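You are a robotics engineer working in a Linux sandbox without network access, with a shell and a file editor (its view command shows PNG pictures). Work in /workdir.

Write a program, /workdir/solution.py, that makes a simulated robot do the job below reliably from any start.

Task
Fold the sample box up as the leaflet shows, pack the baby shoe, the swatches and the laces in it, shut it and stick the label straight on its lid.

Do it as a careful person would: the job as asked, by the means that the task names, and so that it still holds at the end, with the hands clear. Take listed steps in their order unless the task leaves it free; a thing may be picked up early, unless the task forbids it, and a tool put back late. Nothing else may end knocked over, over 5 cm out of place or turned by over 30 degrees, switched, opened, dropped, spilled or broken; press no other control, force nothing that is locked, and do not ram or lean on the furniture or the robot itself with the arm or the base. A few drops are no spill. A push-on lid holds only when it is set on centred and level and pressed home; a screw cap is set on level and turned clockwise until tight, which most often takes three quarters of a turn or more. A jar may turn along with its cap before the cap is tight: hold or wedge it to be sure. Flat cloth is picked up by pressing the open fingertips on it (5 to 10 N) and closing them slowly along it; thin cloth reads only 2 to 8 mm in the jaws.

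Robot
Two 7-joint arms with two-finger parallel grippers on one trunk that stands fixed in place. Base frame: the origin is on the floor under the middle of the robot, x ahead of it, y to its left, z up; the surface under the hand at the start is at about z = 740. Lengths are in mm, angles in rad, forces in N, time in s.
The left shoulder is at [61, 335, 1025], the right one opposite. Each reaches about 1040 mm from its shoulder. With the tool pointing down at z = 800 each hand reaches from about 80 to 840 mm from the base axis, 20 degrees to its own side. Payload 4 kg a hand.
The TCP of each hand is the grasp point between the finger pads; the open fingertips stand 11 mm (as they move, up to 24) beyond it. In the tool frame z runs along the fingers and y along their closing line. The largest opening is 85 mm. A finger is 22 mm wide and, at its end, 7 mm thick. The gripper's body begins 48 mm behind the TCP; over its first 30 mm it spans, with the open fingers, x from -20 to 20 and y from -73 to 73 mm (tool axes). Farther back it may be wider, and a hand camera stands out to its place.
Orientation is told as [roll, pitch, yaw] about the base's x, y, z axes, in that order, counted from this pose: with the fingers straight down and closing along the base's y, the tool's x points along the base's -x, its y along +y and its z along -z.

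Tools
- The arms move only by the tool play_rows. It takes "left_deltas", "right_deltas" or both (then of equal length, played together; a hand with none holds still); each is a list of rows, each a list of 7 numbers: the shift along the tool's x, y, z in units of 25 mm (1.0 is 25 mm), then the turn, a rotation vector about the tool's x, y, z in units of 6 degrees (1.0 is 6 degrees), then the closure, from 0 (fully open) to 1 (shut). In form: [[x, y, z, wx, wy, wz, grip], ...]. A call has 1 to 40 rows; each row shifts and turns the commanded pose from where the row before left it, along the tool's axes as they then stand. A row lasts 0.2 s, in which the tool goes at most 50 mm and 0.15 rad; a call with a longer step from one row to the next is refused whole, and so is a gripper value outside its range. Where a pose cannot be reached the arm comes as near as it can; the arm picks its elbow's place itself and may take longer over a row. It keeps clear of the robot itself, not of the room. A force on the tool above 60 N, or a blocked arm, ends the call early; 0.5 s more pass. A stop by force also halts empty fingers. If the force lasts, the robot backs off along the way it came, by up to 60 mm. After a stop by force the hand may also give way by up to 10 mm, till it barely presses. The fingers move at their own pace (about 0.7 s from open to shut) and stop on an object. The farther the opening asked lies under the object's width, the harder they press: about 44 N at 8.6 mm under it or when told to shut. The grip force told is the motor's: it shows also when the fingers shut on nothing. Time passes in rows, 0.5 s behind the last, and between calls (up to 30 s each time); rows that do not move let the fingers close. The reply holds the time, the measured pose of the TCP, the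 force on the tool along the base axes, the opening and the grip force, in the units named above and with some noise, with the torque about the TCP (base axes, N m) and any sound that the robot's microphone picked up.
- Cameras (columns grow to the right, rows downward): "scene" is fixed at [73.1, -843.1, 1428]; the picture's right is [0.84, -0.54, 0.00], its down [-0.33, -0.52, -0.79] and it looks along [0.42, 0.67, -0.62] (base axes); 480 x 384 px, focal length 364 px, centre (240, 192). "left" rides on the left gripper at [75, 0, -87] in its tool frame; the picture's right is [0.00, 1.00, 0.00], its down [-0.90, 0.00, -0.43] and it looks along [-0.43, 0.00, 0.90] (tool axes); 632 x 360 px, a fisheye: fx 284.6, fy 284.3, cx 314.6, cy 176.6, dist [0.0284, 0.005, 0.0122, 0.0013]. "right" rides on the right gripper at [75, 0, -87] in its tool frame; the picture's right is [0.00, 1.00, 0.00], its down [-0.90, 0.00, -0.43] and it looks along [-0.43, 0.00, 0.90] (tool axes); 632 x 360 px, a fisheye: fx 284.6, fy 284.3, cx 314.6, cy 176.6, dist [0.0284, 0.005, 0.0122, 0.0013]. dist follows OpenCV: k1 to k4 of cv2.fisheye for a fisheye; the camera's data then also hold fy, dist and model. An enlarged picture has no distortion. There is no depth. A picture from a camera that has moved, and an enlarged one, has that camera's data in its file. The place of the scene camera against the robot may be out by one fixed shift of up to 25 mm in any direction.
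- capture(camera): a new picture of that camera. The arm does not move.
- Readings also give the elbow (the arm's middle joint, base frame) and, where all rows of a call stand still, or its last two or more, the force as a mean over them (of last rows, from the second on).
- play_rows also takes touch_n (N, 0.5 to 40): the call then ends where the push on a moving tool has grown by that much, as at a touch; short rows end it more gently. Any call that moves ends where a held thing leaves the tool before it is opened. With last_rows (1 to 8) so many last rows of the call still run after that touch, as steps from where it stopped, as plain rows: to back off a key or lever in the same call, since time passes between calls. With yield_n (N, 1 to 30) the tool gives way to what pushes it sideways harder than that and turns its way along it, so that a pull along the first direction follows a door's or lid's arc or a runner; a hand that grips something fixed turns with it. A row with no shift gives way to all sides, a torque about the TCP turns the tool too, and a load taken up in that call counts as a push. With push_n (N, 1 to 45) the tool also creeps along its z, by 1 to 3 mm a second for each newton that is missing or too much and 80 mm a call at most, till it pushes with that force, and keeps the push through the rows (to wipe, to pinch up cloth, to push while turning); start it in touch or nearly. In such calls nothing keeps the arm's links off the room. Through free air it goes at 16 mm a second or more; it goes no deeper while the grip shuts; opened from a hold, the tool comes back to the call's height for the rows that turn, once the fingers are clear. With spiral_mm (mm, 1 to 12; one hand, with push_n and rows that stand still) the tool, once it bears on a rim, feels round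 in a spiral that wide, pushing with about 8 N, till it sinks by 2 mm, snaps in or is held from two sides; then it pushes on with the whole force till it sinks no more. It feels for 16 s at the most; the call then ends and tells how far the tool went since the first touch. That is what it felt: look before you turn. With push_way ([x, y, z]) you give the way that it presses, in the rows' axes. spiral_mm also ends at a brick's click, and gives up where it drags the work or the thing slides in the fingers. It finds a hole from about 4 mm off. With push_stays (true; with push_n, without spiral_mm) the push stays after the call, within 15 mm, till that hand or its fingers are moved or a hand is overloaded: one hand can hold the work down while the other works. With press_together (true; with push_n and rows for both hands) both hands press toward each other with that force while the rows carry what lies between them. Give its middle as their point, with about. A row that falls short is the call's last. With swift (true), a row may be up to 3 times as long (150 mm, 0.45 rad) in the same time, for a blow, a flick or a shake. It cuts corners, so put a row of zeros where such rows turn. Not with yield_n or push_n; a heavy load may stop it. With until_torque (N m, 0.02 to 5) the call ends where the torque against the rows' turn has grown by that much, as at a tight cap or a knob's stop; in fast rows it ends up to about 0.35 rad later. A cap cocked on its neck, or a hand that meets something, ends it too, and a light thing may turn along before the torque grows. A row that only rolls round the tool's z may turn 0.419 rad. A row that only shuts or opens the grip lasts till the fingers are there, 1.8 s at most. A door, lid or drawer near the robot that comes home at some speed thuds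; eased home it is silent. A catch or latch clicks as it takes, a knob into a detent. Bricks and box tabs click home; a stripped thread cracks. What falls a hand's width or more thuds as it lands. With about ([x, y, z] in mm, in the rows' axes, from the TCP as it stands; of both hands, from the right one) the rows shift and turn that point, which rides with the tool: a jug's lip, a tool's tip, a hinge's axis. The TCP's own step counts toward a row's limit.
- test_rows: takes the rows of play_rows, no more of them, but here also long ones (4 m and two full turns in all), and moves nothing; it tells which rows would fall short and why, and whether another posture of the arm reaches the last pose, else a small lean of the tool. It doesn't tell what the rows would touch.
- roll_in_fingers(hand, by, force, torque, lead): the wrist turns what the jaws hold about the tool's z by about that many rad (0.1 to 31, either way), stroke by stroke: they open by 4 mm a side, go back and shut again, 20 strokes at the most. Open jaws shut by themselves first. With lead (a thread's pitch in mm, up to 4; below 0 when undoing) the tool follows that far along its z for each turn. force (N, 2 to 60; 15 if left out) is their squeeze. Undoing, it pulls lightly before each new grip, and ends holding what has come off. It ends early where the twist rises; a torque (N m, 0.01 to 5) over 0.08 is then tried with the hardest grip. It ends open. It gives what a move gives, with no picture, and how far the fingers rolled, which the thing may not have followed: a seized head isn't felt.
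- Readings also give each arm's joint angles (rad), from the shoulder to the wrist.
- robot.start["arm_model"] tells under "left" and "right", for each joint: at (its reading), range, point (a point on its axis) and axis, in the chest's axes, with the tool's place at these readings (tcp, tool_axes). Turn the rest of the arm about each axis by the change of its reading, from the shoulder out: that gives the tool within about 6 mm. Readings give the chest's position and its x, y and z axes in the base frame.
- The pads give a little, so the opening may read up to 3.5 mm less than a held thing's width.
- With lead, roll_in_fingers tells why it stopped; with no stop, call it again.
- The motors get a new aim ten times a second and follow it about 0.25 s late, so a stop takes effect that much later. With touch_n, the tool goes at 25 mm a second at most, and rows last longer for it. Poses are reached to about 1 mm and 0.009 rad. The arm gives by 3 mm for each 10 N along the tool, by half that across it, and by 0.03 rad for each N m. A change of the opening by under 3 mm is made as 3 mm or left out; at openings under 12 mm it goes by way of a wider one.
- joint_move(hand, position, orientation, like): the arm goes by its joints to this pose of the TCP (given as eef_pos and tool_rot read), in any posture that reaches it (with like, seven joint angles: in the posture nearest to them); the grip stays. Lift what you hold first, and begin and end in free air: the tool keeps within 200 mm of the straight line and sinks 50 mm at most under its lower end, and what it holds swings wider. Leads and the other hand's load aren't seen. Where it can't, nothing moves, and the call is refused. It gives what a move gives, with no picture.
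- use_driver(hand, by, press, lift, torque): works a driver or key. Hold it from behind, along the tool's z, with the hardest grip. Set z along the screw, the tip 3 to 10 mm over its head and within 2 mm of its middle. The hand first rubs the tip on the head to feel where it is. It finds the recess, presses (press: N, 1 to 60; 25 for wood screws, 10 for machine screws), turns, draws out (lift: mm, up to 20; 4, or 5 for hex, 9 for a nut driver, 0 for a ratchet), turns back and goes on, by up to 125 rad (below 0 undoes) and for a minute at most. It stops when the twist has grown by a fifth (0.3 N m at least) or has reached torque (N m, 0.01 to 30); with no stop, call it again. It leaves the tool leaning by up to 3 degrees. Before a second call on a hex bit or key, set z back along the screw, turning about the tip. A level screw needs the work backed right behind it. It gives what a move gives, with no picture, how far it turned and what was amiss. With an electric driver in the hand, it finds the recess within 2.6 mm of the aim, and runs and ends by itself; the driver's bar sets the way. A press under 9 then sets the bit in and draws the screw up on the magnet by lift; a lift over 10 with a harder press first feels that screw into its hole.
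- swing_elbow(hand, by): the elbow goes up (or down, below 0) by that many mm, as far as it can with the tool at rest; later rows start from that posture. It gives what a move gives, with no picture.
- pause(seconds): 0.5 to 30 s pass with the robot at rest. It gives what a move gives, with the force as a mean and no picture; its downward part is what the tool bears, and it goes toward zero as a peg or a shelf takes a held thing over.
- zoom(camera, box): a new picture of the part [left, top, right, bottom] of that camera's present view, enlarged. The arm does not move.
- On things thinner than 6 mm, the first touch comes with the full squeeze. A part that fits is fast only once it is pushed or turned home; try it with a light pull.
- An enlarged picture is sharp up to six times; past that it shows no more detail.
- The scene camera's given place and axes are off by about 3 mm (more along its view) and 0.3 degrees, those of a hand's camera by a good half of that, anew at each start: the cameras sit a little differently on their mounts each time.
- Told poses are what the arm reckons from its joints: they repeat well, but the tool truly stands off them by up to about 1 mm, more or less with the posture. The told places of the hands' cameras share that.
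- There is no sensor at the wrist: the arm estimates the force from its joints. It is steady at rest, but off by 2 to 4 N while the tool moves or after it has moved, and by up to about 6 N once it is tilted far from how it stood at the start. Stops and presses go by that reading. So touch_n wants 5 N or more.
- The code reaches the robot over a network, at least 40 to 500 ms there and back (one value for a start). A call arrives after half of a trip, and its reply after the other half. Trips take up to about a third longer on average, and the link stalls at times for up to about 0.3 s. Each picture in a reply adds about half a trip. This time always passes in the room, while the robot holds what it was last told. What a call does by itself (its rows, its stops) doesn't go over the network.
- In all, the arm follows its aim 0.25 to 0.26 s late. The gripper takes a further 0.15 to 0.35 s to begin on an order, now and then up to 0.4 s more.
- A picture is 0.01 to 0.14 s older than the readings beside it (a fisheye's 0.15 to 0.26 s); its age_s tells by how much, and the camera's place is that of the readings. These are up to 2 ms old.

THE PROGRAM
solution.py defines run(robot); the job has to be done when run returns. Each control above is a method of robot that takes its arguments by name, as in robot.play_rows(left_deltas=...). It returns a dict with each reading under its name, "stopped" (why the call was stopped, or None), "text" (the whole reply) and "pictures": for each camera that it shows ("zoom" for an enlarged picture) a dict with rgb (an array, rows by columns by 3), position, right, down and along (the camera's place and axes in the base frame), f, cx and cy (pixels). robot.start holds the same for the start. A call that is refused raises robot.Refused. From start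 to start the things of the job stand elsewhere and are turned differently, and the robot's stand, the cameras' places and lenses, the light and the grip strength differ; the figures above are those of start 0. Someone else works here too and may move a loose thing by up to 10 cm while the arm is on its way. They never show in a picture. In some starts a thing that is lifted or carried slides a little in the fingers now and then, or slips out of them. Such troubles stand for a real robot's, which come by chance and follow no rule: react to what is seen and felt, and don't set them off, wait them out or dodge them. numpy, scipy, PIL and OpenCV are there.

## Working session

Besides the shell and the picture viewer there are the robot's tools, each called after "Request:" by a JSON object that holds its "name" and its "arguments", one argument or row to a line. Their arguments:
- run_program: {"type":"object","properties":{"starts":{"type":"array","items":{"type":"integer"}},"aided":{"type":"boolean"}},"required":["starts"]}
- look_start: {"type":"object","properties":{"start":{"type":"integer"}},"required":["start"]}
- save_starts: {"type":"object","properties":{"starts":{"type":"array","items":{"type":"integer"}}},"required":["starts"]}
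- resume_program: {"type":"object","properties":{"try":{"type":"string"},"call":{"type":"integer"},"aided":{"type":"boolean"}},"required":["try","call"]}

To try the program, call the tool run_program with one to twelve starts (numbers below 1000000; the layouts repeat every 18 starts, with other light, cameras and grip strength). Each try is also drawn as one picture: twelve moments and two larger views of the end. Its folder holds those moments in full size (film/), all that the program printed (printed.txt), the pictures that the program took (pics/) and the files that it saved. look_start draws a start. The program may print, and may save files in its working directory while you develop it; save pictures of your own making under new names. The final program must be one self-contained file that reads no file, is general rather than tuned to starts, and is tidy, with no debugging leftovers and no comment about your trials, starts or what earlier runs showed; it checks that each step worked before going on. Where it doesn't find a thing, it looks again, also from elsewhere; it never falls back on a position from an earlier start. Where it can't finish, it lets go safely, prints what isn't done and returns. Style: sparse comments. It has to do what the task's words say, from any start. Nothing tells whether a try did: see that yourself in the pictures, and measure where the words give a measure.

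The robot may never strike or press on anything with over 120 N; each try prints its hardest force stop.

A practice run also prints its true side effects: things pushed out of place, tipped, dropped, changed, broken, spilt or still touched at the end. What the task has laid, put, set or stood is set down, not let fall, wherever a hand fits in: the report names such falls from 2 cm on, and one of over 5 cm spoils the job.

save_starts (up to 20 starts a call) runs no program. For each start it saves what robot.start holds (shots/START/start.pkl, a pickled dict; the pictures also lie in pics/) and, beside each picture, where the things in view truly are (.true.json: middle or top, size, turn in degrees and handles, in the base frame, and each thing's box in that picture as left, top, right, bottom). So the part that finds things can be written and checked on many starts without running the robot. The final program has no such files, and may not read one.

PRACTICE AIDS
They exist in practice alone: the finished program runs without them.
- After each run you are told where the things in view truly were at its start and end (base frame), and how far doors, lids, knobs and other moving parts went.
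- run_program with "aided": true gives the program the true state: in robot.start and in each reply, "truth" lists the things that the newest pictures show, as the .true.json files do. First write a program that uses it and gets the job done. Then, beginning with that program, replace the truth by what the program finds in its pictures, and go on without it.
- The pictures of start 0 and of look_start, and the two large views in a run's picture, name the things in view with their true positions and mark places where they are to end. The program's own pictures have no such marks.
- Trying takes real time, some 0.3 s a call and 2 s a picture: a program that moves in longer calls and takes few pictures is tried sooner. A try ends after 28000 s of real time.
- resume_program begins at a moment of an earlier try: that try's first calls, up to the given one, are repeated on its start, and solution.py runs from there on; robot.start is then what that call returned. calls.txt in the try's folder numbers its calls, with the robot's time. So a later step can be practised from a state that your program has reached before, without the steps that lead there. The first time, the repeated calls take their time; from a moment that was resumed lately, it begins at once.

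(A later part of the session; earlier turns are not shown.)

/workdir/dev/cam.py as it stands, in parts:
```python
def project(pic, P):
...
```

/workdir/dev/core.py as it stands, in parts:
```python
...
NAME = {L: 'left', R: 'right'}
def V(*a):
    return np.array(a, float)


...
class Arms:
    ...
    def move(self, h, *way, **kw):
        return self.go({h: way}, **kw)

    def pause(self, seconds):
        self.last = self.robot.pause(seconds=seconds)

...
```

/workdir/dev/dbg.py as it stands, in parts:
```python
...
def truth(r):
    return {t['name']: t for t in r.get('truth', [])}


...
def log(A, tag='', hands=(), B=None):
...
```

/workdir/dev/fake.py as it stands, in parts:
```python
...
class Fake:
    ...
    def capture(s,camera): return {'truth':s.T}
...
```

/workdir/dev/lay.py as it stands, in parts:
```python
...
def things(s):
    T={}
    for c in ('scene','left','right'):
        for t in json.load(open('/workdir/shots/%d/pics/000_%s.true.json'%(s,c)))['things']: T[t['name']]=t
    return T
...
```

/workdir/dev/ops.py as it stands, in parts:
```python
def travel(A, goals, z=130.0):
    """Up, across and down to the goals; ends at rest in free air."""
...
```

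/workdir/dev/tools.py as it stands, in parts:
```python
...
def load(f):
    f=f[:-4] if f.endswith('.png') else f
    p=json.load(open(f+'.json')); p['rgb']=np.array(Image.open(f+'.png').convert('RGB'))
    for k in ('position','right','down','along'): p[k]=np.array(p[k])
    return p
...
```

```bash
cd /workdir; cat dev/aid.py dev/dbg.py dev/e9.py dev/r1.py dev/mk.sh dev/cam.py dev/tools.py dev/lay.py; cat dev/fake.py
```

```text
EDGE = {514: 283, 467: 275, 400: 245, 384: 215, 404: 215, 510: 380, 490: 370, 369: 220, 387: 243, 373: 210, 495: 365, 408: 250,
        532: 283, 376: 215, 499: 305, 439: 305, 431: 283}


def true_landing(A, B):
    T = {}
    for cam in ('left', 'right', 'scene'):
        T.update(truth(A.robot.capture(camera=cam)))
    g = np.linspace(-0.5, 0.5, 9)
    P = np.array([Frame(*t['centre'][:2], t['yaw']).at(t['size'][0] * i, t['size'][1] * j, 0)[:2] for n, t in T.items()
                  if 'size' in t and 'centre' in t and not n.startswith('sample') for i in g for j in g])
    edge = EDGE.get(int(B.o[0]), B.o[0] - 150)
    dist = lambda q, c, h: np.linalg.norm(np.maximum(abs(q - c) - h, 0), axis=-1).min()
    best = (-1e9,)
    for yaw in range(-20, 21, 5):
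        for x in range(max(int(edge) + 85, 400), 481, 10):
            for y in range(-100, 121, 10):
                F = Frame(x, y, yaw)
                q = (P - F.o[:2]) @ F.M[:2, :2]
                d = min(dist(q, V(0, 0), V(66, 237)), dist(q, V(0, 255), V(30, 20)), dist(q, V(0, -255), V(30, 20)))
                best = max(best, (min(d, 30) - 0.6 * abs(yaw) - abs(y) / 30 - abs(x - 440) / 30, x, y, yaw, d))
    print('landing', np.round(best).tolist())
    return Frame(*best[1:4])


SHORT = {'front wall': 'F', 'back wall': 'B', 'lid': 'Lid', 'tuck flap': 'T', 'left front ear': 'LFe', 'left back ear': 'LBe',
         'right front ear': 'RFe', 'right back ear': 'RBe', 'left outer wall': 'LO', 'left wall top': 'LT', 'left inner wall': 'LI',
         'right outer wall': 'RO', 'right wall top': 'RT', 'right inner wall': 'RI', 'left lid wing': 'LW', 'right lid wing': 'RW'}
SEEN = {}


def truth(r):
    return {t['name']: t for t in r.get('truth', [])}


def true_frame(A):
    b = truth(A.last).get('sample box') or truth(A.robot.capture(camera='scene'))['sample box']
    return Frame(*b['centre'][:2], wrap(b['yaw'] + 90))


def see(A, *names):
    best = None
    for cam in ('left', 'right', 'scene'):
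        T = truth(A.robot.capture(camera=cam))
        if all('sample box ' + n in T for n in names):
            return
    print('not listed', names)


def survey(A, tag=''):
    T = {}
    for cam in ('scene', 'left', 'right'):
        T.update(truth(A.robot.capture(camera=cam)))
    print(tag, 'ALL', ' '.join('%s%.0f' % (v, T['sample box ' + k]['now']) if 'sample box ' + k in T else v + '?' for k, v in SHORT.items()))
    return T


def log(A, tag='', hands=(), B=None):
    T = truth(A.last)
    s = '%s t%.0f' % (tag, A.last['t'])
    for h in hands:
        p, f = A.pose(h)[:3], A.force(h)
        d = A.aim[h][:3] - p
        if B is not None:
            p, f, d = B.local(p), f @ B.M, d @ B.M
        s += ' %s[%.1f %.1f %.1f] d[%.0f %.0f %.0f] f[%.0f %.0f %.0f]' % (NAME[h][0], *p, *d, *f)
        if A.width(h) > 1:
            s += ' w%.0f' % A.width(h)
    if 'sample box' in T:
        b = T['sample box']
        k = '%d,%d,%d,%d/%d' % (*b['centre'], wrap(b['yaw'] + 90), b['tilt'])
        if SEEN.get('box') != k:
            s += ' box' + k
        SEEN['box'] = k
    for k, v in SHORT.items():
        if 'sample box ' + k in T:
            a = T['sample box ' + k]['now']
            if abs(a - SEEN.get(k, 0)) > 0.9:
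                s += ' %s%.0f' % (v, a)
                SEEN[k] = a
    if A.last['stopped']:
        s += ' STOP:' + ''
    for ln in A.last['text'].split('\n'):
        if ln and not ln.startswith(('t:', 'left_', 'right_', 'chest', 'left joints', 'right joints')):
            if SEEN.get(ln) is None or not ln.startswith(('stops so', 'hardest')):
                s += ' |' + ln[:260]
            SEEN[ln] = 1
    print(s)


def run(robot):
    A = Arms(robot)
    B = true_frame(A)
    D = true_landing(A, B)
    h = raise_front(A, B)
    if A.width(h) < 1.5 and hasattr(robot, 'pause') and 'fake' not in str(type(robot)).lower():
        return
    raise_back(A, B, D, h)
    B = true_frame(A) if 'fake' not in str(type(robot)).lower() else D
    fold_ears(A, B, h)
    A.move(-h, raised(lid_grip(D, -h, 93, 0, -10), -8), speed=15)
    bear(A, -h, 18)
    log(A, 'held', [-h], B)
    lift_side(A, B, h)
    roll_side(A, B, h)


def run(robot):
    A = Arms(robot)
    B = true_frame(A)
    see(A, 'right inner wall', 'right wall top', 'right outer wall')
    if not roll_side(A, B, R):
        return
    B = true_frame(A)
    A.move(R, B.pose(R, -10, 90, 48, 0, 0, 8, 30), B.pose(R, -10, 90, 48, 0, 0, 0, 30))
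    A.move(R, wall_grip(B, R), wait=3)
    bear(A, R, 20)
    log(A, 'wall held', [R, L], B)
    A.move(L, raised(A.aim[L], 9))
    A.settle(L)
    A.move(L, *(lid_grip(B, L, 88, 0, b) for b in (-20, -35, -50)), speed=20, wait=8)
    log(A, 'lid back', [L], B)
    A.move(L, lid_grip(B, L, 88, 0, -25), lid_grip(B, L, 88, 50, -25), backed(lid_grip(B, L, 88, 50, -25), 100))
    survey(A, 'lid free')
    B = true_frame(A)
    fold_ears(A, B, L)
    lift_side(A, B, L)
    roll_side(A, B, L)
#!/bin/bash
cd /workdir; cat "$@" > solution.py; python3 -m py_compile solution.py


def project(pic, P):
    P = np.asarray(P, float) - pic['position']
    x, y, z = P @ pic['right'], P @ pic['down'], P @ pic['along']
    if pic.get('model') == 'fisheye':
        r = np.maximum(np.hypot(x, y), 1e-9)
        t = np.arctan2(r, z)
        k, t2 = pic['dist'], t * t
        s = t * (1 + t2 * (k[0] + t2 * (k[1] + t2 * (k[2] + t2 * k[3])))) / r
    else:
        s = 1 / np.maximum(z, 1e-6)
    return np.stack([pic['cx'] + pic['f'] * x * s, pic['cy'] + pic.get('fy', pic['f']) * y * s], -1)


def ray(pic, uv):
    uv = np.asarray(uv, float)
    x = (uv[..., 0] - pic['cx']) / pic['f']
    y = (uv[..., 1] - pic['cy']) / pic.get('fy', pic['f'])
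    z = np.ones_like(x)
    if pic.get('model') == 'fisheye':
        d = np.maximum(np.hypot(x, y), 1e-9)
        t, k = d.copy(), pic['dist']
        for _ in range(12):
            t2 = t * t
            t = d / (1 + t2 * (k[0] + t2 * (k[1] + t2 * (k[2] + t2 * k[3]))))
        x, y, z = x / d * np.sin(t), y / d * np.sin(t), np.cos(t)
    d = x[..., None] * pic['right'] + y[..., None] * pic['down'] + z[..., None] * pic['along']
    return d / np.linalg.norm(d, axis=-1, keepdims=True)


def on_plane(pic, uv, z):
    d, c = ray(pic, uv), np.asarray(pic['position'])
    return c + d * ((z - c[2]) / d[..., 2])[..., None]
import sys,json,pickle,glob
sys.path.insert(0,'/workdir/dev')
from core import *
exec(open('/workdir/dev/cam.py').read())
from PIL import Image, ImageDraw
def load(f):
    f=f[:-4] if f.endswith('.png') else f
    p=json.load(open(f+'.json')); p['rgb']=np.array(Image.open(f+'.png').convert('RGB'))
    for k in ('position','right','down','along'): p[k]=np.array(p[k])
    return p
def plane(pic,o,ex,ey,xr,yr,s):
    xs=np.arange(xr[0],xr[1],1/s); ys=np.arange(yr[0],yr[1],1/s)
    X,Y=np.meshgrid(xs,ys)
    P=np.asarray(o)+X[...,None]*np.asarray(ex)+Y[...,None]*np.asarray(ey)
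    uv=project(pic,P).astype(np.float32)
    return cv2.remap(pic['rgb'],uv[...,0]-.5,uv[...,1]-.5,cv2.INTER_CUBIC)
def grid(img,xr,yr,s,step=20):
    im=Image.fromarray(img); d=ImageDraw.Draw(im,'RGBA')
    for x in range(int(np.ceil(xr[0]/step))*step,int(xr[1]),step):
        d.line([((x-xr[0])*s,0),((x-xr[0])*s,im.height)],fill=(0,0,255,50)); d.text(((x-xr[0])*s+1,0),str(x),fill=(255,0,0))
    for y in range(int(np.ceil(yr[0]/step))*step,int(yr[1]),step):
        d.line([(0,(y-yr[0])*s),(im.width,(y-yr[0])*s)],fill=(0,0,255,50)); d.text((0,(y-yr[0])*s+1),str(y),fill=(255,0,0))
    return im
from tools import *
HALF=[(-131.5,0),(-131.5,90),(-129,90),(-126,124),(-112,149),(-66,149),(-65.5,161),(-61,161),(-59.5,234),(59.5,234),(61,161),(65.5,161),(66,149),(112,149),(126,124),(129,90),(137,84),(155,120),(188,141),(231,141),(249,83),(256,78),(300,78),(318,55),(318,0)]
OUT=HALF+[(u,-v) for u,v in HALF[::-1]]
def things(s):
    T={}
    for c in ('scene','left','right'):
        for t in json.load(open('/workdir/shots/%d/pics/000_%s.true.json'%(s,c)))['things']: T[t['name']]=t
    return T
if __name__=='__main__':
  ims=[]
  for s in range(18):
    pic=load('/workdir/shots/%d/pics/000_scene'%s)
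    sc=0.3
    img=plane(pic,(0,0,740),(0,-1,0),(-1,0,0),(-600,650),(-1000,-100),sc)
    im=Image.fromarray(img); d=ImageDraw.Draw(im)
    px=lambda x,y:((600-y)*sc,(1000-x)*sc)
    T=things(s)
    for n,t in T.items():
        if n=='sample box':
            F=Frame(*t['centre'][:2],wrap(t['yaw']+90))
            d.polygon([px(*F.at(u,v,0)[:2]) for u,v in OUT],outline=(255,0,255))
            d.text((2,2),'%d: %d,%d,%d'%(s,*t['centre'][:2],F.yaw),fill=(255,0,255))
        elif 'size' in t and 'centre' in t and not n.startswith('sample'):
            F=Frame(*t['centre'][:2],t['yaw']); a,b=t['size'][0]/2,t['size'][1]/2
            d.polygon([px(*F.at(u,v,0)[:2]) for u,v in ((a,b),(a,-b),(-a,-b),(-a,b))],outline=(0,200,0))
    for x in range(200,1000,200): d.line([px(x,600),px(x,560)],fill=(0,0,255))
    ims.append(im)
  w,h=ims[0].size
  W=Image.new('RGB',(w*4,h*5))
  for k,i in enumerate(ims): W.paste(i,(w*(k%4),h*(k//4)))
  W.save('/workdir/tmp/a.png')
"""Kinematic stand-in for the robot: follows rows by IK, reports limits. usage: fake.py start..."""
import sys,pickle,json,importlib.util
sys.path.insert(0,'/workdir/dev')
from kin import *
from lay import things
import os
NEAR=int(os.environ.get('NEAR',45))
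class Fake:
    class Refused(Exception): pass
    def __init__(s,n):
        s.start=pickle.load(open('/workdir/shots/%d/start.pkl'%n,'rb')); s.T=list(things(n).values()); s.start['truth']=s.T
        s.K={h:Kin(h,s.start) for h in ('left','right')}; s.q={h:V(*s.start[h+'_joint angles']) for h in s.K}
        s.P={h:(V(*s.start[h+'_eef_pos']),Rot.from_euler('xyz',s.start[h+'_tool_rot']).as_matrix()@R0) for h in s.K}
        s.g={h:85. for h in s.K}; s.t=0; s.pref={h:q.copy() for h,q in s.q.items()}
    def reply(s,txt=''):
        r={'t':s.t,'stopped':None,'text':txt,'truth':s.T}
        for h in s.K:
            p,M=s.P[h]
            r.update({h+'_eef_pos':p,h+'_tool_rot':Rot.from_matrix(M@R0).as_euler('xyz'),h+'_wrist_force':[0,0,0],h+'_ft_torque':[0,0,0],h+'_gripper_width':s.g[h],h+'_joint angles':s.q[h]})
        return r
    def body(s,h):
        p,M,ax,pt=s.K[h].fk(s.q[h]); el,wr=pt[3],p-M[:,2]*309
        t=np.linspace(0,1,14)[:,None]
        P=np.vstack([el+(wr-el)*t,wr+(p-M[:,2]*95-wr)*t,p+M@V(75,0,-90),p+M@V(0,45,-60),p+M@V(0,-45,-60),p+M@V(0,0,-25),p+M@V(0,0,10)])
        return P,np.r_[np.full(28,45.),22,22,22,25,13]
    def play_rows(s,**kw):
        txt=[]; hs=[h for h in s.K if kw.get(h+'_deltas')]; n=len(kw[hs[0]+'_deltas']); worst={h:0 for h in hs}; lim={h:set() for h in hs}; near=(999,)
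        for i in range(n):
            for h in hs:
                p,M=s.P[h]; r=V(*kw[h+'_deltas'][i]); k=3 if kw.get('swift') else 1
                assert np.linalg.norm(r[:3])<=2.0*k and np.linalg.norm(r[3:6])*math.radians(6)<=0.15*k and 0<=r[6]<=1,r
                p=p+M@r[:3]*25; M=M@turn(r[3:6],6); s.g[h]=85*(1-r[6]); s.P[h]=(p,M)
                s.q[h],e,a=s.K[h].ik(p,M,s.q[h],1,15); worst[h]=max(worst[h],round(e+a*3))
                lim[h]|={i+1 for i in range(7) if min(abs(s.q[h][i]-s.K[h].lim[i]))<0.05}
            (P,r),(Q,u)=s.body('left'),s.body('right')
            d=np.linalg.norm(P[:,None]-Q[None],axis=-1)-r[:,None]-u[None]
            near=min(near,(int(d.min()),*map(int,np.unravel_index(d.argmin(),d.shape))))
        for h in hs:
            if worst[h]>2 or lim[h]: txt.append('%s SHORT %d lim%s q%s'%(h,worst[h],sorted(lim[h]),np.degrees(s.q[h]).astype(int)))
        if near[0]<NEAR: txt.append('NEAR%s'%(near,))
        s.t+=n*0.2+0.7
        if txt: print('[!!',*txt,end=']')
        return s.reply()
    def pause(s,seconds): s.t+=seconds; return s.reply()
    def capture(s,camera): return {'truth':s.T}
if __name__=='__main__':
    for n in map(int,sys.argv[1:]):
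        sp=importlib.util.spec_from_file_location('sol','/workdir/solution.py'); m=importlib.util.module_from_spec(sp); sp.loader.exec_module(m)
        m.SEEN["back wall"]=80; m.log=lambda A,tag='',*a,**k:print(tag,end=';'); m.survey=lambda *a:None; m.see=lambda *a:None
        print('=== start',n); f=Fake(n); m.run(f); print('t',f.t)
```

```bash
cd /workdir; ls runs; ls runs/026_start12 runs/026_start12/film; tail -5 runs/026_start12/calls.txt; cat runs/026_start12/printed.txt | tail -50; cat shots/12/pics/000_scene.true.json | head -c 6000
```

```text
002_start2
003_start1
004_start1
005_start12
006_start1
007_start1
008_start1
009_start10
010_start10
011_start10
012_start10
013_start1
013_start14
013_start16
014_start13
014_start14
014_start16
014_start8
015_start14
015_start15
016_start14
016_start15
017_start15
018_start14
018_start15
019_start12
019_start8
020_start12
020_start8
021_start12
021_start8
022_start12
023_start12
023_start8
024_start12
024_start3
025_start12
025_start3
026_start12
runs/026_start12:
calls.txt
film
film.png
pics
printed.txt
solution.py

runs/026_start12/film:
00_0s.png
01_17s.png
02_35s.png
03_53s.png
04_71s.png
05_92s.png
06_113s.png
07_131s.png
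08_152s.png
09_167s.png
10_192s.png
11_211s.png
113 208.7 s play_rows
114 210.3 s play_rows
115 210.4 s capture
116 210.5 s capture
117 210.7 s capture
astride t113 r[28.1 -96.5 85.8] d[-0 1 -1] f[3 -2 1] w62 box455,1,742,0/0 B92 Lid-10 RFe93 RBe95 RO80 RT5 RI54 RW-1
level t116 r[28.0 -82.5 52.6] d[-0 -0 -2] f[-0 1 4] w33 box455,1,741,0/0 RFe89 RO86 RT10 RI121
down t117 r[28.0 -85.6 45.7] d[0 -2 -7] f[-1 2 12] w19 Lid-9 RFe90 RBe90 RO90 RT22 RI136
deep t119 r[29.5 -87.0 24.1] d[-1 -1 -6] f[1 2 9] w16 RT44 RI126
palm t121 r[29.2 -87.4 11.7] d[0 0 0] f[0 -0 1] w16 box455,1,742,0/0 RT49 RI124 STOP: |stopped in row 4 (right hand): the held thing left the tool; the commanded pose is now the measured one
palm t123 r[29.7 -87.4 8.5] d[-1 -0 -12] f[-7 -3 28] w16 RT71 RI103
squeezed t124 r[30.0 -90.4 8.2] d[-1 1 -12] f[-4 -2 22] w10 RT69 RI111
pressed t125 r[30.2 -90.1 8.1] d[-1 1 -19] f[-6 -7 45] w10 box456,1,742,0/0
loose t128 r[31.1 -87.7 6.5] d[-2 -2 -18] f[-6 -6 37] w14 B91 RT88 RI93 |heard: click, click
up t130 r[28.2 -90.4 39.6] d[-0 0 0] f[1 -0 -0] w14 RT87
open t131 r[28.0 -89.2 39.5] d[-0 -1 1] f[0 0 0] w30
side ALL F88 B91 Lid-8 T0 LFe? LBe? RFe90 RBe90 LO? LT? LI? RO90 RT87 RI93 LW-0 RW-1
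wall held t137 r[-9.5 -89.6 47.1] d[-1 -0 -9] f[-4 -2 20] w10 l[76.8 59.8 179.7] d[-0 -0 -1] f[-2 -4 0] w3 F88 RI94
lid back t142 l[154.1 62.6 141.2] d[-1 -1 -4] f[0 -4 -2] w3 box459,5,742,0/0 B88 Lid-49 LW-2
lid free ALL F88 B89 Lid-24 T? LFe? LBe-0 RFe90 RBe? LO? LT? LI? RO90 RT87 RI93 LW-1 RW-1
not listed ('left front ear', 'left back ear')
ear t158 l[-46.1 47.4 13.5] d[-1 -1 1] f[0 -2 -1] box458,4,742,0/0 LFe171
off t161
ear t167 l[47.2 46.4 13.5] d[-1 -0 1] f[-3 -3 -0] box459,3,742,0/0 LFe95 LBe172
off t168 box458,3,741,0/0
ears t171 l[-0.1 247.9 8.0] d[0 -0 -0] f[-1 -1 0] box458,4,742,0/0
not listed ('left inner wall', 'left outer wall', 'left wall top')
push -2.3 t174 l[-0.5 238.3 0.3] d[-0 -7 -1] f[0 9 6] r[-8.5 -91.9 46.6] d[-4 -2 -8] f[0 -1 16] w10 box458,3,741,0/0
a20 t175 l[-0.6 232.0 21.3] d[-0 -5 0] f[-1 7 2] box458,0,741,0/0 LT9 LI9
a92 t178 l[-0.4 172.9 66.7] d[-1 -0 -5] f[-2 2 12] LT6 LI81
hem t180 l[-0.3 187.0 40.9] d[0 -0 0] f[-1 -1 -0] w73 box458,1,741,0/0 LT3 LI38
pinched t182 l[1.2 186.1 40.9] d[-1 1 0] f[-1 -4 -0] w3 box458,3,741,0/0 LT7 LI56
lifted t184 l[1.4 103.9 116.6] d[-1 -2 -1] f[2 2 2] w3 box458,4,742,0/0 LBe95 LO74 LT2 LI26 RI93
let go t187 l[0.7 158.5 142.4] d[-1 -1 -1] f[-0 -1 0] w40 LI36
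astride t192 l[28.8 96.4 86.1] d[-1 -1 -1] f[-3 -3 -1] w62 LO79 LT7 LI53
level t194 l[28.9 81.9 52.5] d[-1 1 -2] f[-3 -4 4] w34 box458,4,741,0/0 LFe92 LBe92 LO86 LT12 LI119
down t196 l[29.0 85.7 44.4] d[-1 2 -6] f[-4 -3 11] w18 LFe90 LBe90 LO90 LT24 LI136
deep t198 l[30.9 87.3 29.9] d[0 0 0] f[-1 -2 2] w16 box458,5,742,0/0 LT43 LI127 STOP: |stopped in row 4 (left hand): the held thing left the tool; the commanded pose is now the measured one
palm t200 l[30.1 87.1 11.1] d[-2 1 -5] f[-2 -1 13] w16 box458,4,741,0/0 LT49 LI124
palm t202 l[29.6 87.1 8.7] d[-2 1 -13] f[-6 2 31] w16 box458,4,742,0/0 LT71 LI104
squeezed t203 l[29.5 90.1 8.2] d[-1 -0 -13] f[-6 2 28] w9 LI110
pressed t204 l[29.6 90.0 8.2] d[-2 0 -20] f[-8 5 42] w9
loose t207 l[30.6 87.3 6.3] d[-3 3 -18] f[-6 3 37] w14 LT89 LI91 |heard: click, click
up t209 l[28.2 90.1 39.7] d[-0 -0 0] f[-2 -3 0] w14 LT88
open t210 l[27.8 89.9 39.8] d[0 0 0] f[-2 -3 0] w30
side ALL F? B? Lid? T? LFe90 LBe90 RFe90 RBe90 LO90 LT88 LI92 RO90 RT87 RI93 LW? RW?
{"time_s": 0.0, "things": [{"name": "sample box", "centre": [532.0, 60.0, 741.0], "size": [186.0, 128.0, 3.0], "yaw": -81.0, "tilt": 0, "foot_top_z": [740.0, 743.0], "box": [185, 196, 252, 231]}, {"name": "baby shoe", "centre": [625.0, -255.0, 762.0], "size": [51.0, 125.0, 44.0], "yaw": -11.0, "tilt": 0, "foot_top_z": [740.0, 784.0], "box": [274, 246, 300, 278]}, {"name": "sample box inside", "top": [536.0, 60.0, 743.0], "size": [142.0, 101.0], "yaw": -81.0}, {"name": "swatches", "centre": [333.0, -173.0, 748.0], "size": [42.0, 66.0, 17.0], "yaw": 163.0, "tilt": 0, "foot_top_z": [740.0, 757.0], "box": [150, 251, 172, 271]}, {"name": "laces", "centre": [340.0, 398.0, 749.0], "size": [76.0, 23.0, 18.0], "yaw": -23.0, "tilt": 0, "foot_top_z": [740.0, 757.0], "box": [125, 171, 148, 178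]}, {"name": "label", "centre": [623.0, 323.0, 815.0], "size": [100.0, 92.0, 0.0], "yaw": -94.0, "tilt": 0, "foot_top_z": [814.0, 816.0], "box": [208, 149, 241, 162]}, {"name": "label feeder", "centre": [660.0, 321.0, 777.0], "size": [120.0, 118.0, 75.0], "yaw": -94.0, "tilt": 0, "foot_top_z": [740.0, 815.0], "box": [217, 148, 257, 183]}, {"name": "sample box left inner wall", "centre": [500.0, 259.0, 741.0], "handles": [[496.0, 284.0, 741.0]], "moves": "turns", "axis": [0.99, 0.16, 0.0], "pivot": [506.0, 226.0, 741.0], "now": 0.0, "shut_open": [90.0, 0.0], "box": [172, 180, 214, 194]}, {"name": "sample box left wall top", "centre": [506.0, 222.0, 741.0], "moves": "turns", "axis": [0.99, 0.16, 0.0], "pivot": [507.0, 219.0, 741.0], "now": 0.0, "shut_open": [90.0, 0.0], "box": [178, 187, 215, 195]}, {"name": "sample box left outer wall", "centre": [512.0, 186.0, 741.0], "moves": "turns", "axis": [0.99, 0.16, 0.0], "pivot": [518.0, 152.0, 741.0], "now": 0.0, "shut_open": [90.0, 0.0], "box": [177, 188, 225, 204]}, {"name": "sample box right wall top", "centre": [559.0, -103.0, 741.0], "moves": "turns", "axis": [-0.99, -0.16, 0.0], "pivot": [558.0, -100.0, 741.0], "now": 0.0, "shut_open": [90.0, 0.0], "box": [221, 232, 264, 243]}, {"name": "sample box left back ear", "centre": [609.0, 192.0, 741.0], "handles": [[601.0, 215.0, 741.0]], "moves": "turns", "axis": [0.99, 0.16, 0.0], "pivot": [616.0, 164.0, 741.0], "now": 0.0, "shut_open": [90.0, 0.0], "box": [219, 187, 244, 196]}, {"name": "sample box right inner wall", "centre": [565.0, -139.0, 741.0], "handles": [[569.0, -165.0, 741.0]], "moves": "turns", "axis": [-0.99, -0.16, 0.0], "pivot": [559.0, -106.0, 741.0], "now": 0.0, "shut_open": [90.0, 0.0], "box": [222, 233, 275, 255]}, {"name": "sample box right outer wall", "centre":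 [553.0, -66.0, 741.0], "moves": "turns", "axis": [-0.99, -0.16, 0.0], "pivot": [547.0, -32.0, 741.0], "now": 0.0, "shut_open": [90.0, 0.0], "box": [210, 221, 264, 242]}, {"name": "sample box right front ear", "centre": [456.0, -73.0, 741.0], "handles": [[463.0, -95.0, 741.0]], "moves": "turns", "axis": [-0.99, -0.16, 0.0], "pivot": [449.0, -45.0, 741.0], "now": -0.0, "shut_open": [90.0, 0.0], "box": [186, 230, 216, 244]}, {"name": "sample box right back ear", "centre": [647.0, -42.0, 741.0], "handles": [[647.0, -66.0, 741.0]], "moves": "turns", "axis": [-0.99, -0.16, 0.0], "pivot": [644.0, -13.0, 741.0], "now": 0.0, "shut_open": [90.0, 0.0], "box": [253, 216, 278, 230]}]}
```

View /workdir/tmp/leaf.png

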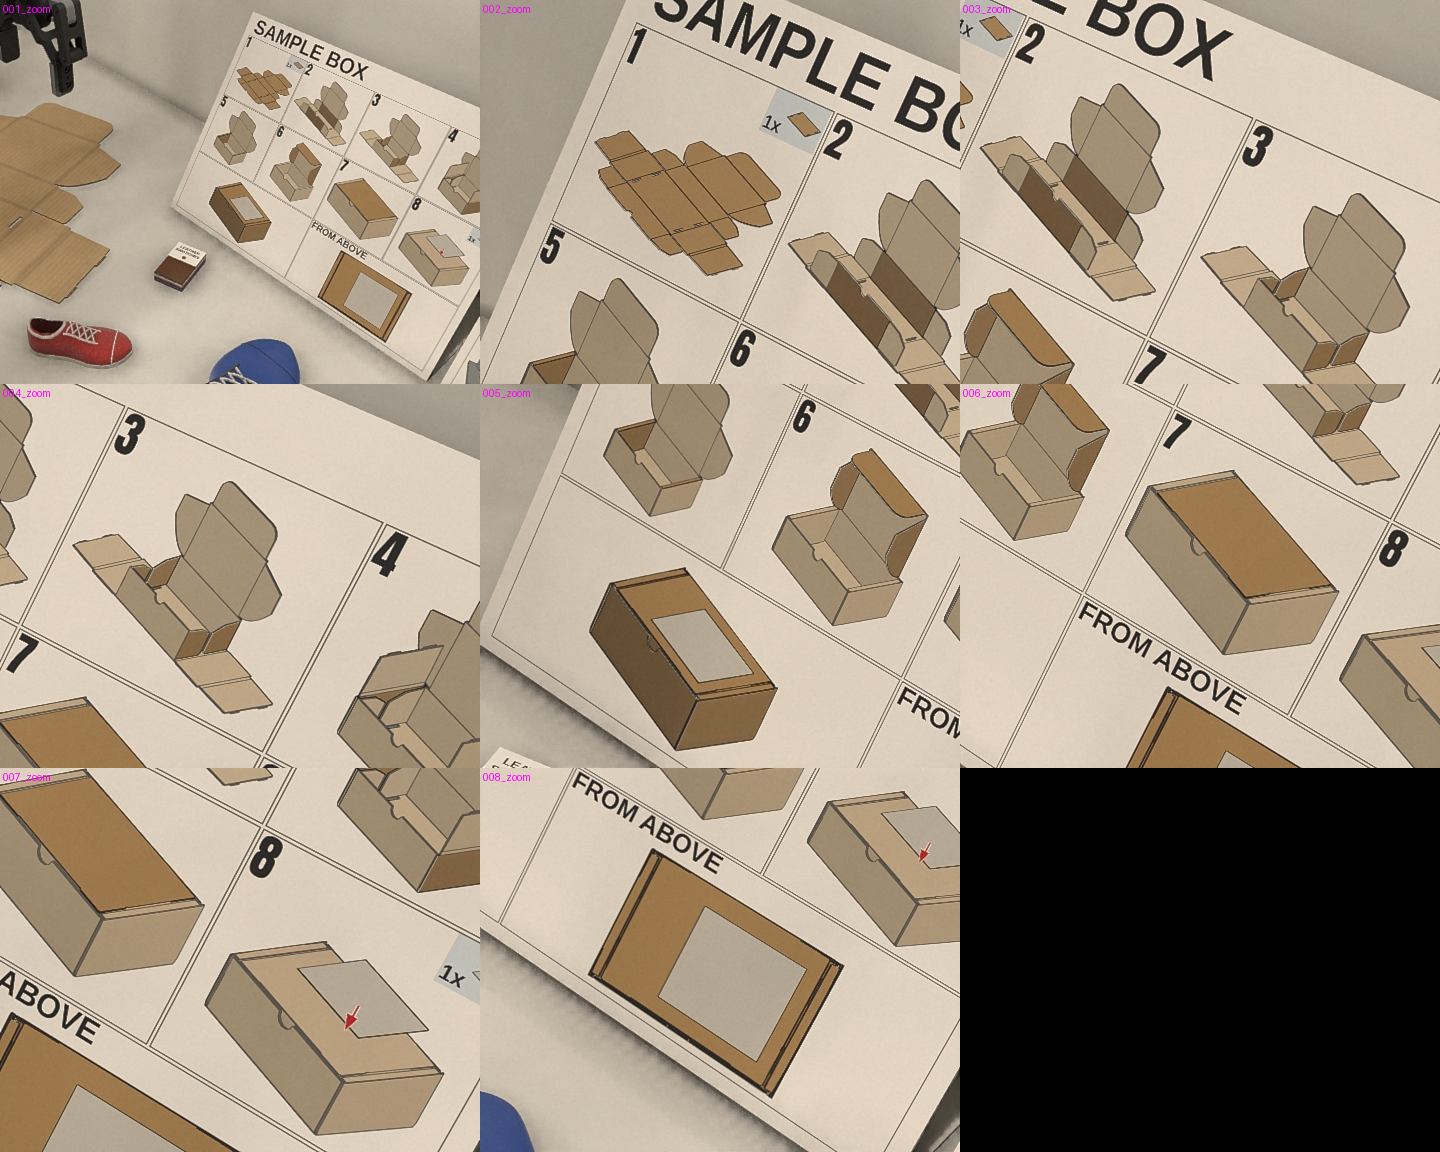

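View /workdir/runs/026_start12/film.png

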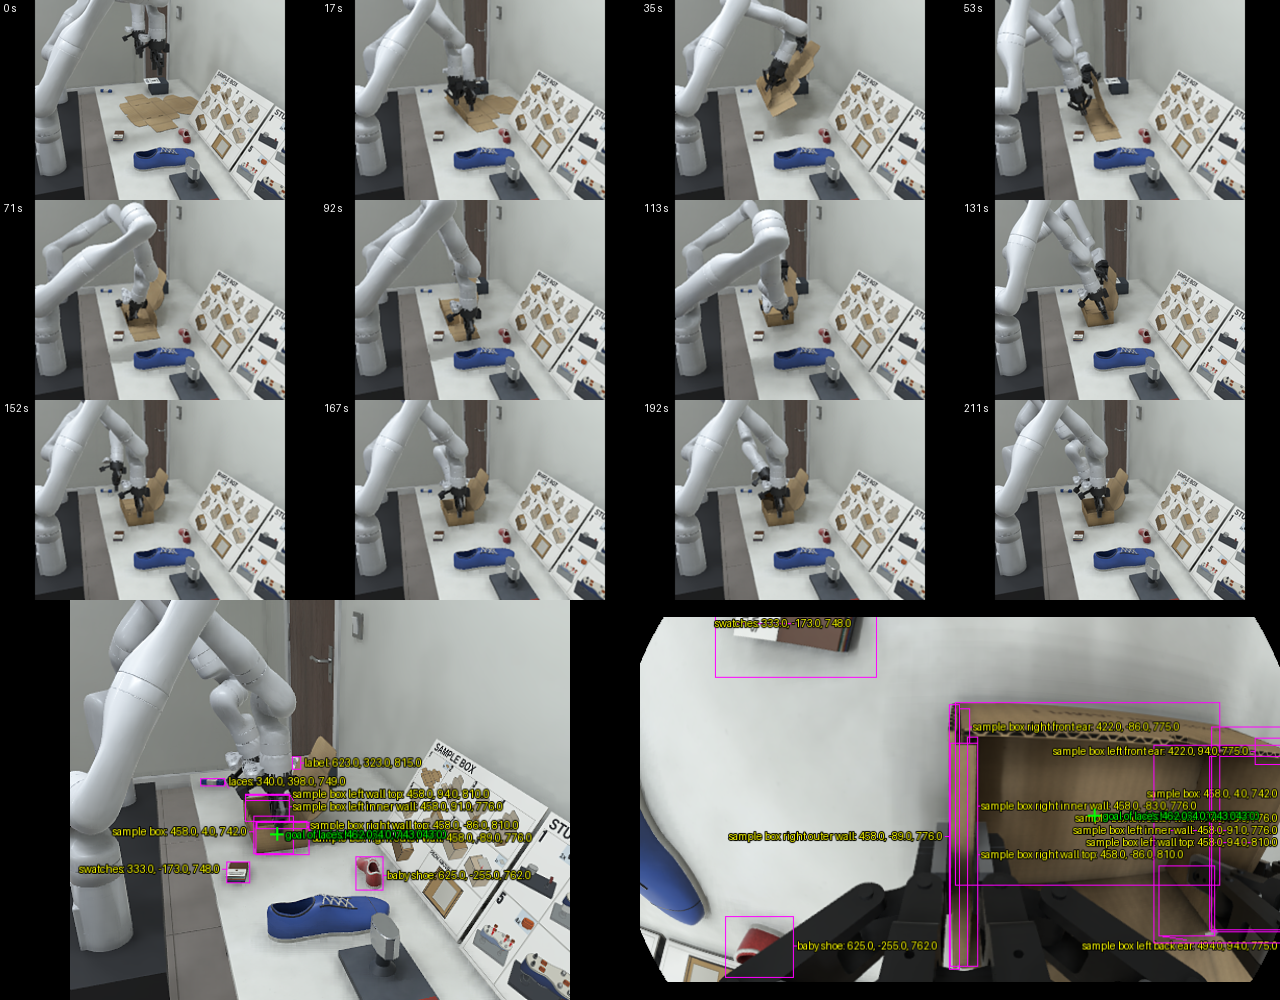

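```bash
cd /workdir; ls runs/026_start12/pics | tail; for c in left right; do python3 -c "
import json
for t in json.load(open('shots/12/pics/000_$c.true.json'))['things']:
    print({k:v for k,v in t.items() if k!='box'})
"; done
```

```text
116_right.json
116_right.png
117_scene.json
117_scene.png
141_scene.json
141_scene.png
142_left.json
142_left.png
143_right.json
143_right.png
{'name': 'sample box', 'centre': [532.0, 60.0, 741.0], 'size': [186.0, 128.0, 3.0], 'yaw': -81.0, 'tilt': 0, 'foot_top_z': [740.0, 743.0]}
{'name': 'baby shoe', 'centre': [625.0, -255.0, 762.0], 'size': [51.0, 125.0, 44.0], 'yaw': -11.0, 'tilt': 0, 'foot_top_z': [740.0, 784.0]}
{'name': 'sample box inside', 'top': [536.0, 60.0, 743.0], 'size': [142.0, 101.0], 'yaw': -81.0}
{'name': 'swatches', 'centre': [333.0, -173.0, 748.0], 'size': [42.0, 66.0, 17.0], 'yaw': 163.0, 'tilt': 0, 'foot_top_z': [740.0, 757.0]}
{'name': 'laces', 'centre': [340.0, 398.0, 749.0], 'size': [76.0, 23.0, 18.0], 'yaw': -23.0, 'tilt': 0, 'foot_top_z': [740.0, 757.0]}
{'name': 'label', 'centre': [623.0, 323.0, 815.0], 'size': [100.0, 92.0, 0.0], 'yaw': -94.0, 'tilt': 0, 'foot_top_z': [814.0, 816.0]}
{'name': 'label feeder', 'centre': [660.0, 321.0, 777.0], 'size': [120.0, 118.0, 75.0], 'yaw': -94.0, 'tilt': 0, 'foot_top_z': [740.0, 815.0]}
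{'name': 'sample box left inner wall', 'centre': [500.0, 259.0, 741.0], 'handles': [[496.0, 284.0, 741.0]], 'moves': 'turns', 'axis': [0.99, 0.16, 0.0], 'pivot': [506.0, 226.0, 741.0], 'now': 0.0, 'shut_open': [90.0, 0.0]}
{'name': 'sample box left wall top', 'centre': [506.0, 222.0, 741.0], 'moves': 'turns', 'axis': [0.99, 0.16, 0.0], 'pivot': [507.0, 219.0, 741.0], 'now': 0.0, 'shut_open': [90.0, 0.0]}
{'name': 'sample box left outer wall', 'centre': [512.0, 186.0, 741.0], 'moves': 'turns', 'axis': [0.99, 0.16, 0.0], 'pivot': [518.0, 152.0, 741.0], 'now': 0.0, 'shut_open': [90.0, 0.0]}
{'name': 'sample box right wall top', 'centre': [559.0, -103.0, 741.0], 'moves': 'turns', 'axis': [-0.99, -0.16, 0.0], 'pivot': [558.0, -100.0, 741.0], 'now': 0.0, 'shut_open': [90.0, 0.0]}
{'name': 'sample box left back ear', 'centre': [609.0, 192.0, 741.0], 'handles': [[601.0, 215.0, 741.0]], 'moves': 'turns', 'axis': [0.99, 0.16, 0.0], 'pivot': [616.0, 164.0, 741.0], 'now': 0.0, 'shut_open': [90.0, 0.0]}
{'name': 'sample box right inner wall', 'centre': [565.0, -139.0, 741.0], 'handles': [[569.0, -165.0, 741.0]], 'moves': 'turns', 'axis': [-0.99, -0.16, 0.0], 'pivot': [559.0, -106.0, 741.0], 'now': 0.0, 'shut_open': [90.0, 0.0]}
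{'name': 'sample box right outer wall', 'centre': [553.0, -66.0, 741.0], 'moves': 'turns', 'axis': [-0.99, -0.16, 0.0], 'pivot': [547.0, -32.0, 741.0], 'now': 0.0, 'shut_open': [90.0, 0.0]}
{'name': 'sample box right front ear', 'centre': [456.0, -73.0, 741.0], 'handles': [[463.0, -95.0, 741.0]], 'moves': 'turns', 'axis': [-0.99, -0.16, 0.0], 'pivot': [449.0, -45.0, 741.0], 'now': -0.0, 'shut_open': [90.0, 0.0]}
{'name': 'sample box right back ear', 'centre': [647.0, -42.0, 741.0], 'handles': [[647.0, -66.0, 741.0]], 'moves': 'turns', 'axis': [-0.99, -0.16, 0.0], 'pivot': [644.0, -13.0, 741.0], 'now': 0.0, 'shut_open': [90.0, 0.0]}
{'name': 'sample box', 'centre': [532.0, 60.0, 741.0], 'size': [186.0, 128.0, 3.0], 'yaw': -81.0, 'tilt': 0, 'foot_top_z': [740.0, 743.0]}
{'name': 'baby shoe', 'centre': [625.0, -255.0, 762.0], 'size': [51.0, 125.0, 44.0], 'yaw': -11.0, 'tilt': 0, 'foot_top_z': [740.0, 784.0]}
{'name': 'sample box inside', 'top': [536.0, 60.0, 743.0], 'size': [142.0, 101.0], 'yaw': -81.0}
{'name': 'swatches', 'centre': [333.0, -173.0, 748.0], 'size': [42.0, 66.0, 17.0], 'yaw': 163.0, 'tilt': 0, 'foot_top_z': [740.0, 757.0]}
{'name': 'laces', 'centre': [340.0, 398.0, 749.0], 'size': [76.0, 23.0, 18.0], 'yaw': -23.0, 'tilt': 0, 'foot_top_z': [740.0, 757.0]}
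{'name': 'label', 'centre': [623.0, 323.0, 815.0], 'size': [100.0, 92.0, 0.0], 'yaw': -94.0, 'tilt': 0, 'foot_top_z': [814.0, 816.0]}
{'name': 'label feeder', 'centre': [660.0, 321.0, 777.0], 'size': [120.0, 118.0, 75.0], 'yaw': -94.0, 'tilt': 0, 'foot_top_z': [740.0, 815.0]}
{'name': 'sample box left inner wall', 'centre': [500.0, 259.0, 741.0], 'handles': [[496.0, 284.0, 741.0]], 'moves': 'turns', 'axis': [0.99, 0.16, 0.0], 'pivot': [506.0, 226.0, 741.0], 'now': 0.0, 'shut_open': [90.0, 0.0]}
{'name': 'sample box left wall top', 'centre': [506.0, 222.0, 741.0], 'moves': 'turns', 'axis': [0.99, 0.16, 0.0], 'pivot': [507.0, 219.0, 741.0], 'now': 0.0, 'shut_open': [90.0, 0.0]}
{'name': 'sample box left outer wall', 'centre': [512.0, 186.0, 741.0], 'moves': 'turns', 'axis': [0.99, 0.16, 0.0], 'pivot': [518.0, 152.0, 741.0], 'now': 0.0, 'shut_open': [90.0, 0.0]}
{'name': 'sample box right wall top', 'centre': [559.0, -103.0, 741.0], 'moves': 'turns', 'axis': [-0.99, -0.16, 0.0], 'pivot': [558.0, -100.0, 741.0], 'now': 0.0, 'shut_open': [90.0, 0.0]}
{'name': 'sample box left back ear', 'centre': [609.0, 192.0, 741.0], 'handles': [[601.0, 215.0, 741.0]], 'moves': 'turns', 'axis': [0.99, 0.16, 0.0], 'pivot': [616.0, 164.0, 741.0], 'now': 0.0, 'shut_open': [90.0, 0.0]}
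{'name': 'sample box right inner wall', 'centre': [565.0, -139.0, 741.0], 'handles': [[569.0, -165.0, 741.0]], 'moves': 'turns', 'axis': [-0.99, -0.16, 0.0], 'pivot': [559.0, -106.0, 741.0], 'now': 0.0, 'shut_open': [90.0, 0.0]}
{'name': 'sample box right outer wall', 'centre': [553.0, -66.0, 741.0], 'moves': 'turns', 'axis': [-0.99, -0.16, 0.0], 'pivot': [547.0, -32.0, 741.0], 'now': 0.0, 'shut_open': [90.0, 0.0]}
{'name': 'sample box right front ear', 'centre': [456.0, -73.0, 741.0], 'handles': [[463.0, -95.0, 741.0]], 'moves': 'turns', 'axis': [-0.99, -0.16, 0.0], 'pivot': [449.0, -45.0, 741.0], 'now': -0.0, 'shut_open': [90.0, 0.0]}
{'name': 'sample box right back ear', 'centre': [647.0, -42.0, 741.0], 'handles': [[647.0, -66.0, 741.0]], 'moves': 'turns', 'axis': [-0.99, -0.16, 0.0], 'pivot': [644.0, -13.0, 741.0], 'now': 0.0, 'shut_open': [90.0, 0.0]}
```

```bash
cd /workdir; cat > dev/e10.py <<'EOF'


def shot(A, h, P, r):
    pic = A.robot.capture(camera=NAME[h])['pictures'][NAME[h]]
    pic = {k: (np.array(v) if isinstance(v, list) else v) for k, v in pic.items()}
    c = project(pic, P)
    d = r / np.linalg.norm(P - pic['position']) * 285
    A.robot.zoom(camera=NAME[h], box=[float(max(0, c[0] - d)), float(max(0, c[1] - d)), float(min(632, c[0] + d)), float(min(360, c[1] + d))])


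def run(robot):
    A = Arms(robot)
    T = {}
    for cam in ('left', 'right', 'scene'):
        T.update(truth(robot.capture(camera=cam)))
    for n in ('baby shoe', 'swatches', 'laces', 'label', 'label feeder'):
        print(n, T[n])
    P = lambda n: V(*T[n]['centre'])
    travel(A, {L: V(*P('laces')[:2], 880, 180, 0, 0, 85), R: V(*P('swatches')[:2], 880, -180, 0, 0, 85)})
    A.pause(0.5)
    shot(A, L, P('laces'), 70)
    shot(A, R, P('swatches'), 70)
    travel(A, {L: V(*P('label')[:2] - (70, 0), 900, 0, 0, 0, 85), R: V(*P('baby shoe')[:2] - (60, 0), 900, 0, 0, 0, 85)})
    A.pause(0.5)
    shot(A, L, P('label'), 100)
    shot(A, R, P('baby shoe'), 90)
    travel(A, {R: V(400, -300, 1000, 0, 0, 0, 85)})
    A.move(L, V(P('label')[0] - 50, P('label')[1] - 130, 830, 90, 0, -50, 85))
    A.pause(0.5)
    log(A, 'side', [L])
    shot(A, L, P('label'), 100)
EOF
dev/mk.sh dev/core.py dev/cam.py dev/dbg.py dev/ops.py dev/e10.py; cd dev; python3 - <<'EOF'
from lay import *
for s in range(18):
    T=things(s)
    f=lambda n:'%d,%d,%d'%(*T[n]['centre'][:2],T[n]['yaw']) if n in T else '?'
    print(s,'box',f('sample box'),'| shoe',f('baby shoe'),'| sw',f('swatches'),'| laces',f('laces'),'| label',f('label'),'| feeder',f('label feeder'))
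EOF
```

```text
0 box 514,-91,-85 | shoe 385,-427,-132 | sw 559,-394,166 | laces 342,80,142 | label 548,233,-120 | feeder 580,214,-120
1 box 467,71,-92 | shoe 435,-240,10 | sw 554,-245,-8 | laces 346,261,169 | label 607,314,-95 | feeder 644,311,-95
2 box 400,37,-74 | shoe 383,-278,-141 | sw 564,-266,-74 | laces 315,320,-136 | label 536,310,-62 | feeder 569,327,-62
3 box 384,-5,-86 | shoe 252,-309,159 | sw 540,-271,115 | laces 423,364,156 | label 555,222,-67 | feeder 589,236,-67
4 box 404,-1,-58 | shoe 358,-312,-43 | sw 500,-305,-75 | laces 352,358,72 | label 502,319,-71 | feeder 537,331,-71
5 box 510,13,-109 | shoe 478,-330,98 | sw 622,-310,-54 | laces 457,311,53 | label 546,346,-74 | feeder ?
6 box 490,-49,-69 | shoe 459,-343,76 | sw 716,-307,154 | laces 569,400,6 | label 738,260,-95 | feeder ?
7 box 369,-43,-75 | shoe 396,-361,-121 | sw 576,-399,-3 | laces 376,272,129 | label 565,297,-123 | feeder 596,277,-123
8 box 387,-6,-94 | shoe 378,-318,-71 | sw 501,-303,-14 | laces 342,334,126 | label 545,301,-74 | feeder ?
9 box 373,96,-96 | shoe 266,-158,166 | sw 583,-207,-103 | laces 298,326,101 | label 454,423,-95 | feeder 491,420,-95
10 box 495,68,-116 | shoe 697,-179,101 | sw 521,-162,102 | laces 463,332,-10 | label 657,386,-115 | feeder ?
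11 box 408,-93,-79 | shoe 317,-336,-110 | sw 517,-373,-156 | laces 287,176,-23 | label 417,296,-69 | feeder ?
12 box 532,60,-81 | shoe 625,-255,-11 | sw 333,-173,163 | laces 340,398,-23 | label 623,323,-94 | feeder 660,321,-94
13 box 376,-65,-94 | shoe 333,-393,62 | sw 458,-433,109 | laces 290,190,91 | label 482,255,-123 | feeder 513,234,-123
14 box 499,31,-87 | shoe 430,-272,92 | sw 657,-300,6 | laces 415,345,-164 | label 535,404,-80 | feeder 571,410,-80
15 box 467,13,-80 | shoe 415,-290,-107 | sw 553,-280,145 | laces 466,316,51 | label 586,327,-86 | feeder 623,330,-86
16 box 439,88,-99 | shoe 424,-257,57 | sw 594,-205,-57 | laces 503,417,-94 | label 643,293,-97 | feeder 679,289,-97
17 box 431,-32,-104 | shoe 469,-397,-71 | sw 608,-370,114 | laces 359,310,-166 | label 589,220,-106 | feeder ?
```

Request:
{"name": "run_program", "arguments": {
  "starts": [12],
  "aided": true
}}

```text
start 12: the program ran to its end; ended at 21 s after 20 calls; force stops 0; side effects: none; picture: runs/027_start12/film.png
truly, at the start (base frame, mm): sample box middle [532.0, 60.0, 741.0], turned -81.0 degrees; baby shoe middle [625.0, -255.0, 762.0], turned -11.0 degrees; sample box inside top [536.0, 60.0, 743.0], turned -81.0 degrees; swatches middle [333.0, -173.0, 748.0], turned 163.0 degrees; laces middle [340.0, 398.0, 749.0], turned -23.0 degrees; label middle [623.0, 323.0, 815.0], turned -94.0 degrees; label feeder middle [660.0, 321.0, 777.0], turned -94.0 degrees; sample box left inner wall middle [500.0, 259.0, 741.0], turned to 0.0 degrees (shut 90.0, open 0.0); sample box left wall top middle [506.0, 222.0, 741.0], turned to 0.0 degrees (shut 90.0, open 0.0); sample box left outer wall middle [512.0, 186.0, 741.0], turned to 0.0 degrees (shut 90.0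, open 0.0); sample box right wall top middle [559.0, -103.0, 741.0], turned to 0.0 degrees (shut 90.0, open 0.0); sample box left back ear middle [609.0, 192.0, 741.0], turned to 0.0 degrees (shut 90.0, open 0.0); sample box right inner wall middle [565.0, -139.0, 741.0], turned to 0.0 degrees (shut 90.0, open 0.0); sample box right outer wall middle [553.0, -66.0, 741.0], turned to 0.0 degrees (shut 90.0, open 0.0); sample box right front ear middle [456.0, -73.0, 741.0], turned to -0.0 degrees (shut 90.0, open 0.0); sample box right back ear middle [647.0, -42.0, 741.0], turned to 0.0 degrees (shut 90.0, open 0.0)
truly, at the end (base frame, mm): sample box middle [532.0, 60.0, 741.0], turned -81.0 degrees; baby shoe middle [625.0, -255.0, 762.0], turned -11.0 degrees; sample box inside top [536.0, 60.0, 743.0], turned -81.0 degrees; swatches middle [333.0, -173.0, 748.0], turned 163.0 degrees; laces middle [340.0, 398.0, 749.0], turned -23.0 degrees; label middle [623.0, 323.0, 815.0], turned -94.0 degrees; sample box left back ear middle [609.0, 192.0, 741.0], turned to 0.0 degrees (shut 90.0, open 0.0); sample box left outer wall middle [512.0, 186.0, 741.0], turned to 0.0 degrees (shut 90.0, open 0.0); sample box left wall top middle [506.0, 222.0, 741.0], turned to 0.0 degrees (shut 90.0, open 0.0); sample box left inner wall middle [500.0, 259.0, 741.0], turned to 0.0 degrees (shut 90.0, open 0.0); sample box back wall middle [629.0, 75.0, 741.0], turned to -0.0 degrees (shut 90.0, open 0.0); sample box left lid wing middle [708.0, 197.0, 741.0], turned to 0.0 degrees (shut 90.0, open 0.0); label feeder middle [660.0, 321.0, 777.0], turned -94.0 degrees; sample box left front ear middle [418.0, 162.0, 741.0], turned to -0.0 degrees (shut 90.0, open 0.0); sample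 box lid middle [724.0, 91.0, 741.0], turned to -0.0 degrees (shut 90.0, open 0.0); sample box front wall middle [436.0, 44.0, 741.0], turned to 0.0 degrees (shut 90.0, open 0.0)
truly, parts that move: sample box left inner wall turns from 90 (shut) to 0 (open) degrees: 0 at the start, 0 to 0 on the way, 0 at the end; sample box left wall top turns from 90 (shut) to 0 (open) degrees: 0 at the start, 0 to 0 on the way, 0 at the end; sample box left outer wall turns from 90 (shut) to 0 (open) degrees: 0 at the start, 0 to 0 on the way, 0 at the end; sample box right wall top turns from 90 (shut) to 0 (open) degrees: 0 at the start, 0 to 0 on the way, 0 at the end; sample box left back ear turns from 90 (shut) to 0 (open) degrees: 0 at the start, 0 to 0 on the way, 0 at the end; sample box right inner wall turns from 90 (shut) to 0 (open) degrees: 0 at the start, 0 to 0 on the way, 0 at the end; sample box right outer wall turns from 90 (shut) to 0 (open) degrees: 0 at the start, 0 to 0 on the way, 0 at the end; sample box right front ear turns from 90 (shut) to 0 (open) degrees: -0 at the start, -0 to -0 on the way, -0 at the end
baby shoe {'name': 'baby shoe', 'centre': [625.0, -255.0, 762.0], 'size': [51.0, 125.0, 44.0], 'yaw': -11.0, 'tilt': 0, 'foot_top_z': [740.0, 784.0]}
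swatches {'name': 'swatches', 'centre': [333.0, -173.0, 748.0], 'size': [42.0, 66.0, 17.0], 'yaw': 163.0, 'tilt': 0, 'foot_top_z': [740.0, 757.0]}
laces {'name': 'laces', 'centre': [340.0, 398.0, 749.0], 'size': [76.0, 23.0, 18.0], 'yaw': -23.0, 'tilt': 0, 'foot_top_z': [740.0, 757.0]}
label {'name': 'label', 'centre': [623.0, 323.0, 815.0], 'size': [100.0, 92.0, 0.0], 'yaw': -94.0, 'tilt': 0, 'foot_top_z': [814.0, 816.0]}
label feeder {'name': 'label feeder', 'centre': [660.0, 321.0, 777.0], 'size': [120.0, 118.0, 75.0], 'yaw': -94.0, 'tilt': 0, 'foot_top_z': [740.0, 815.0]}
side t21 l[572.6 193.0 829.6] d[0 0 0] f[1 1 3] w85 box532,60,741,9/0
```

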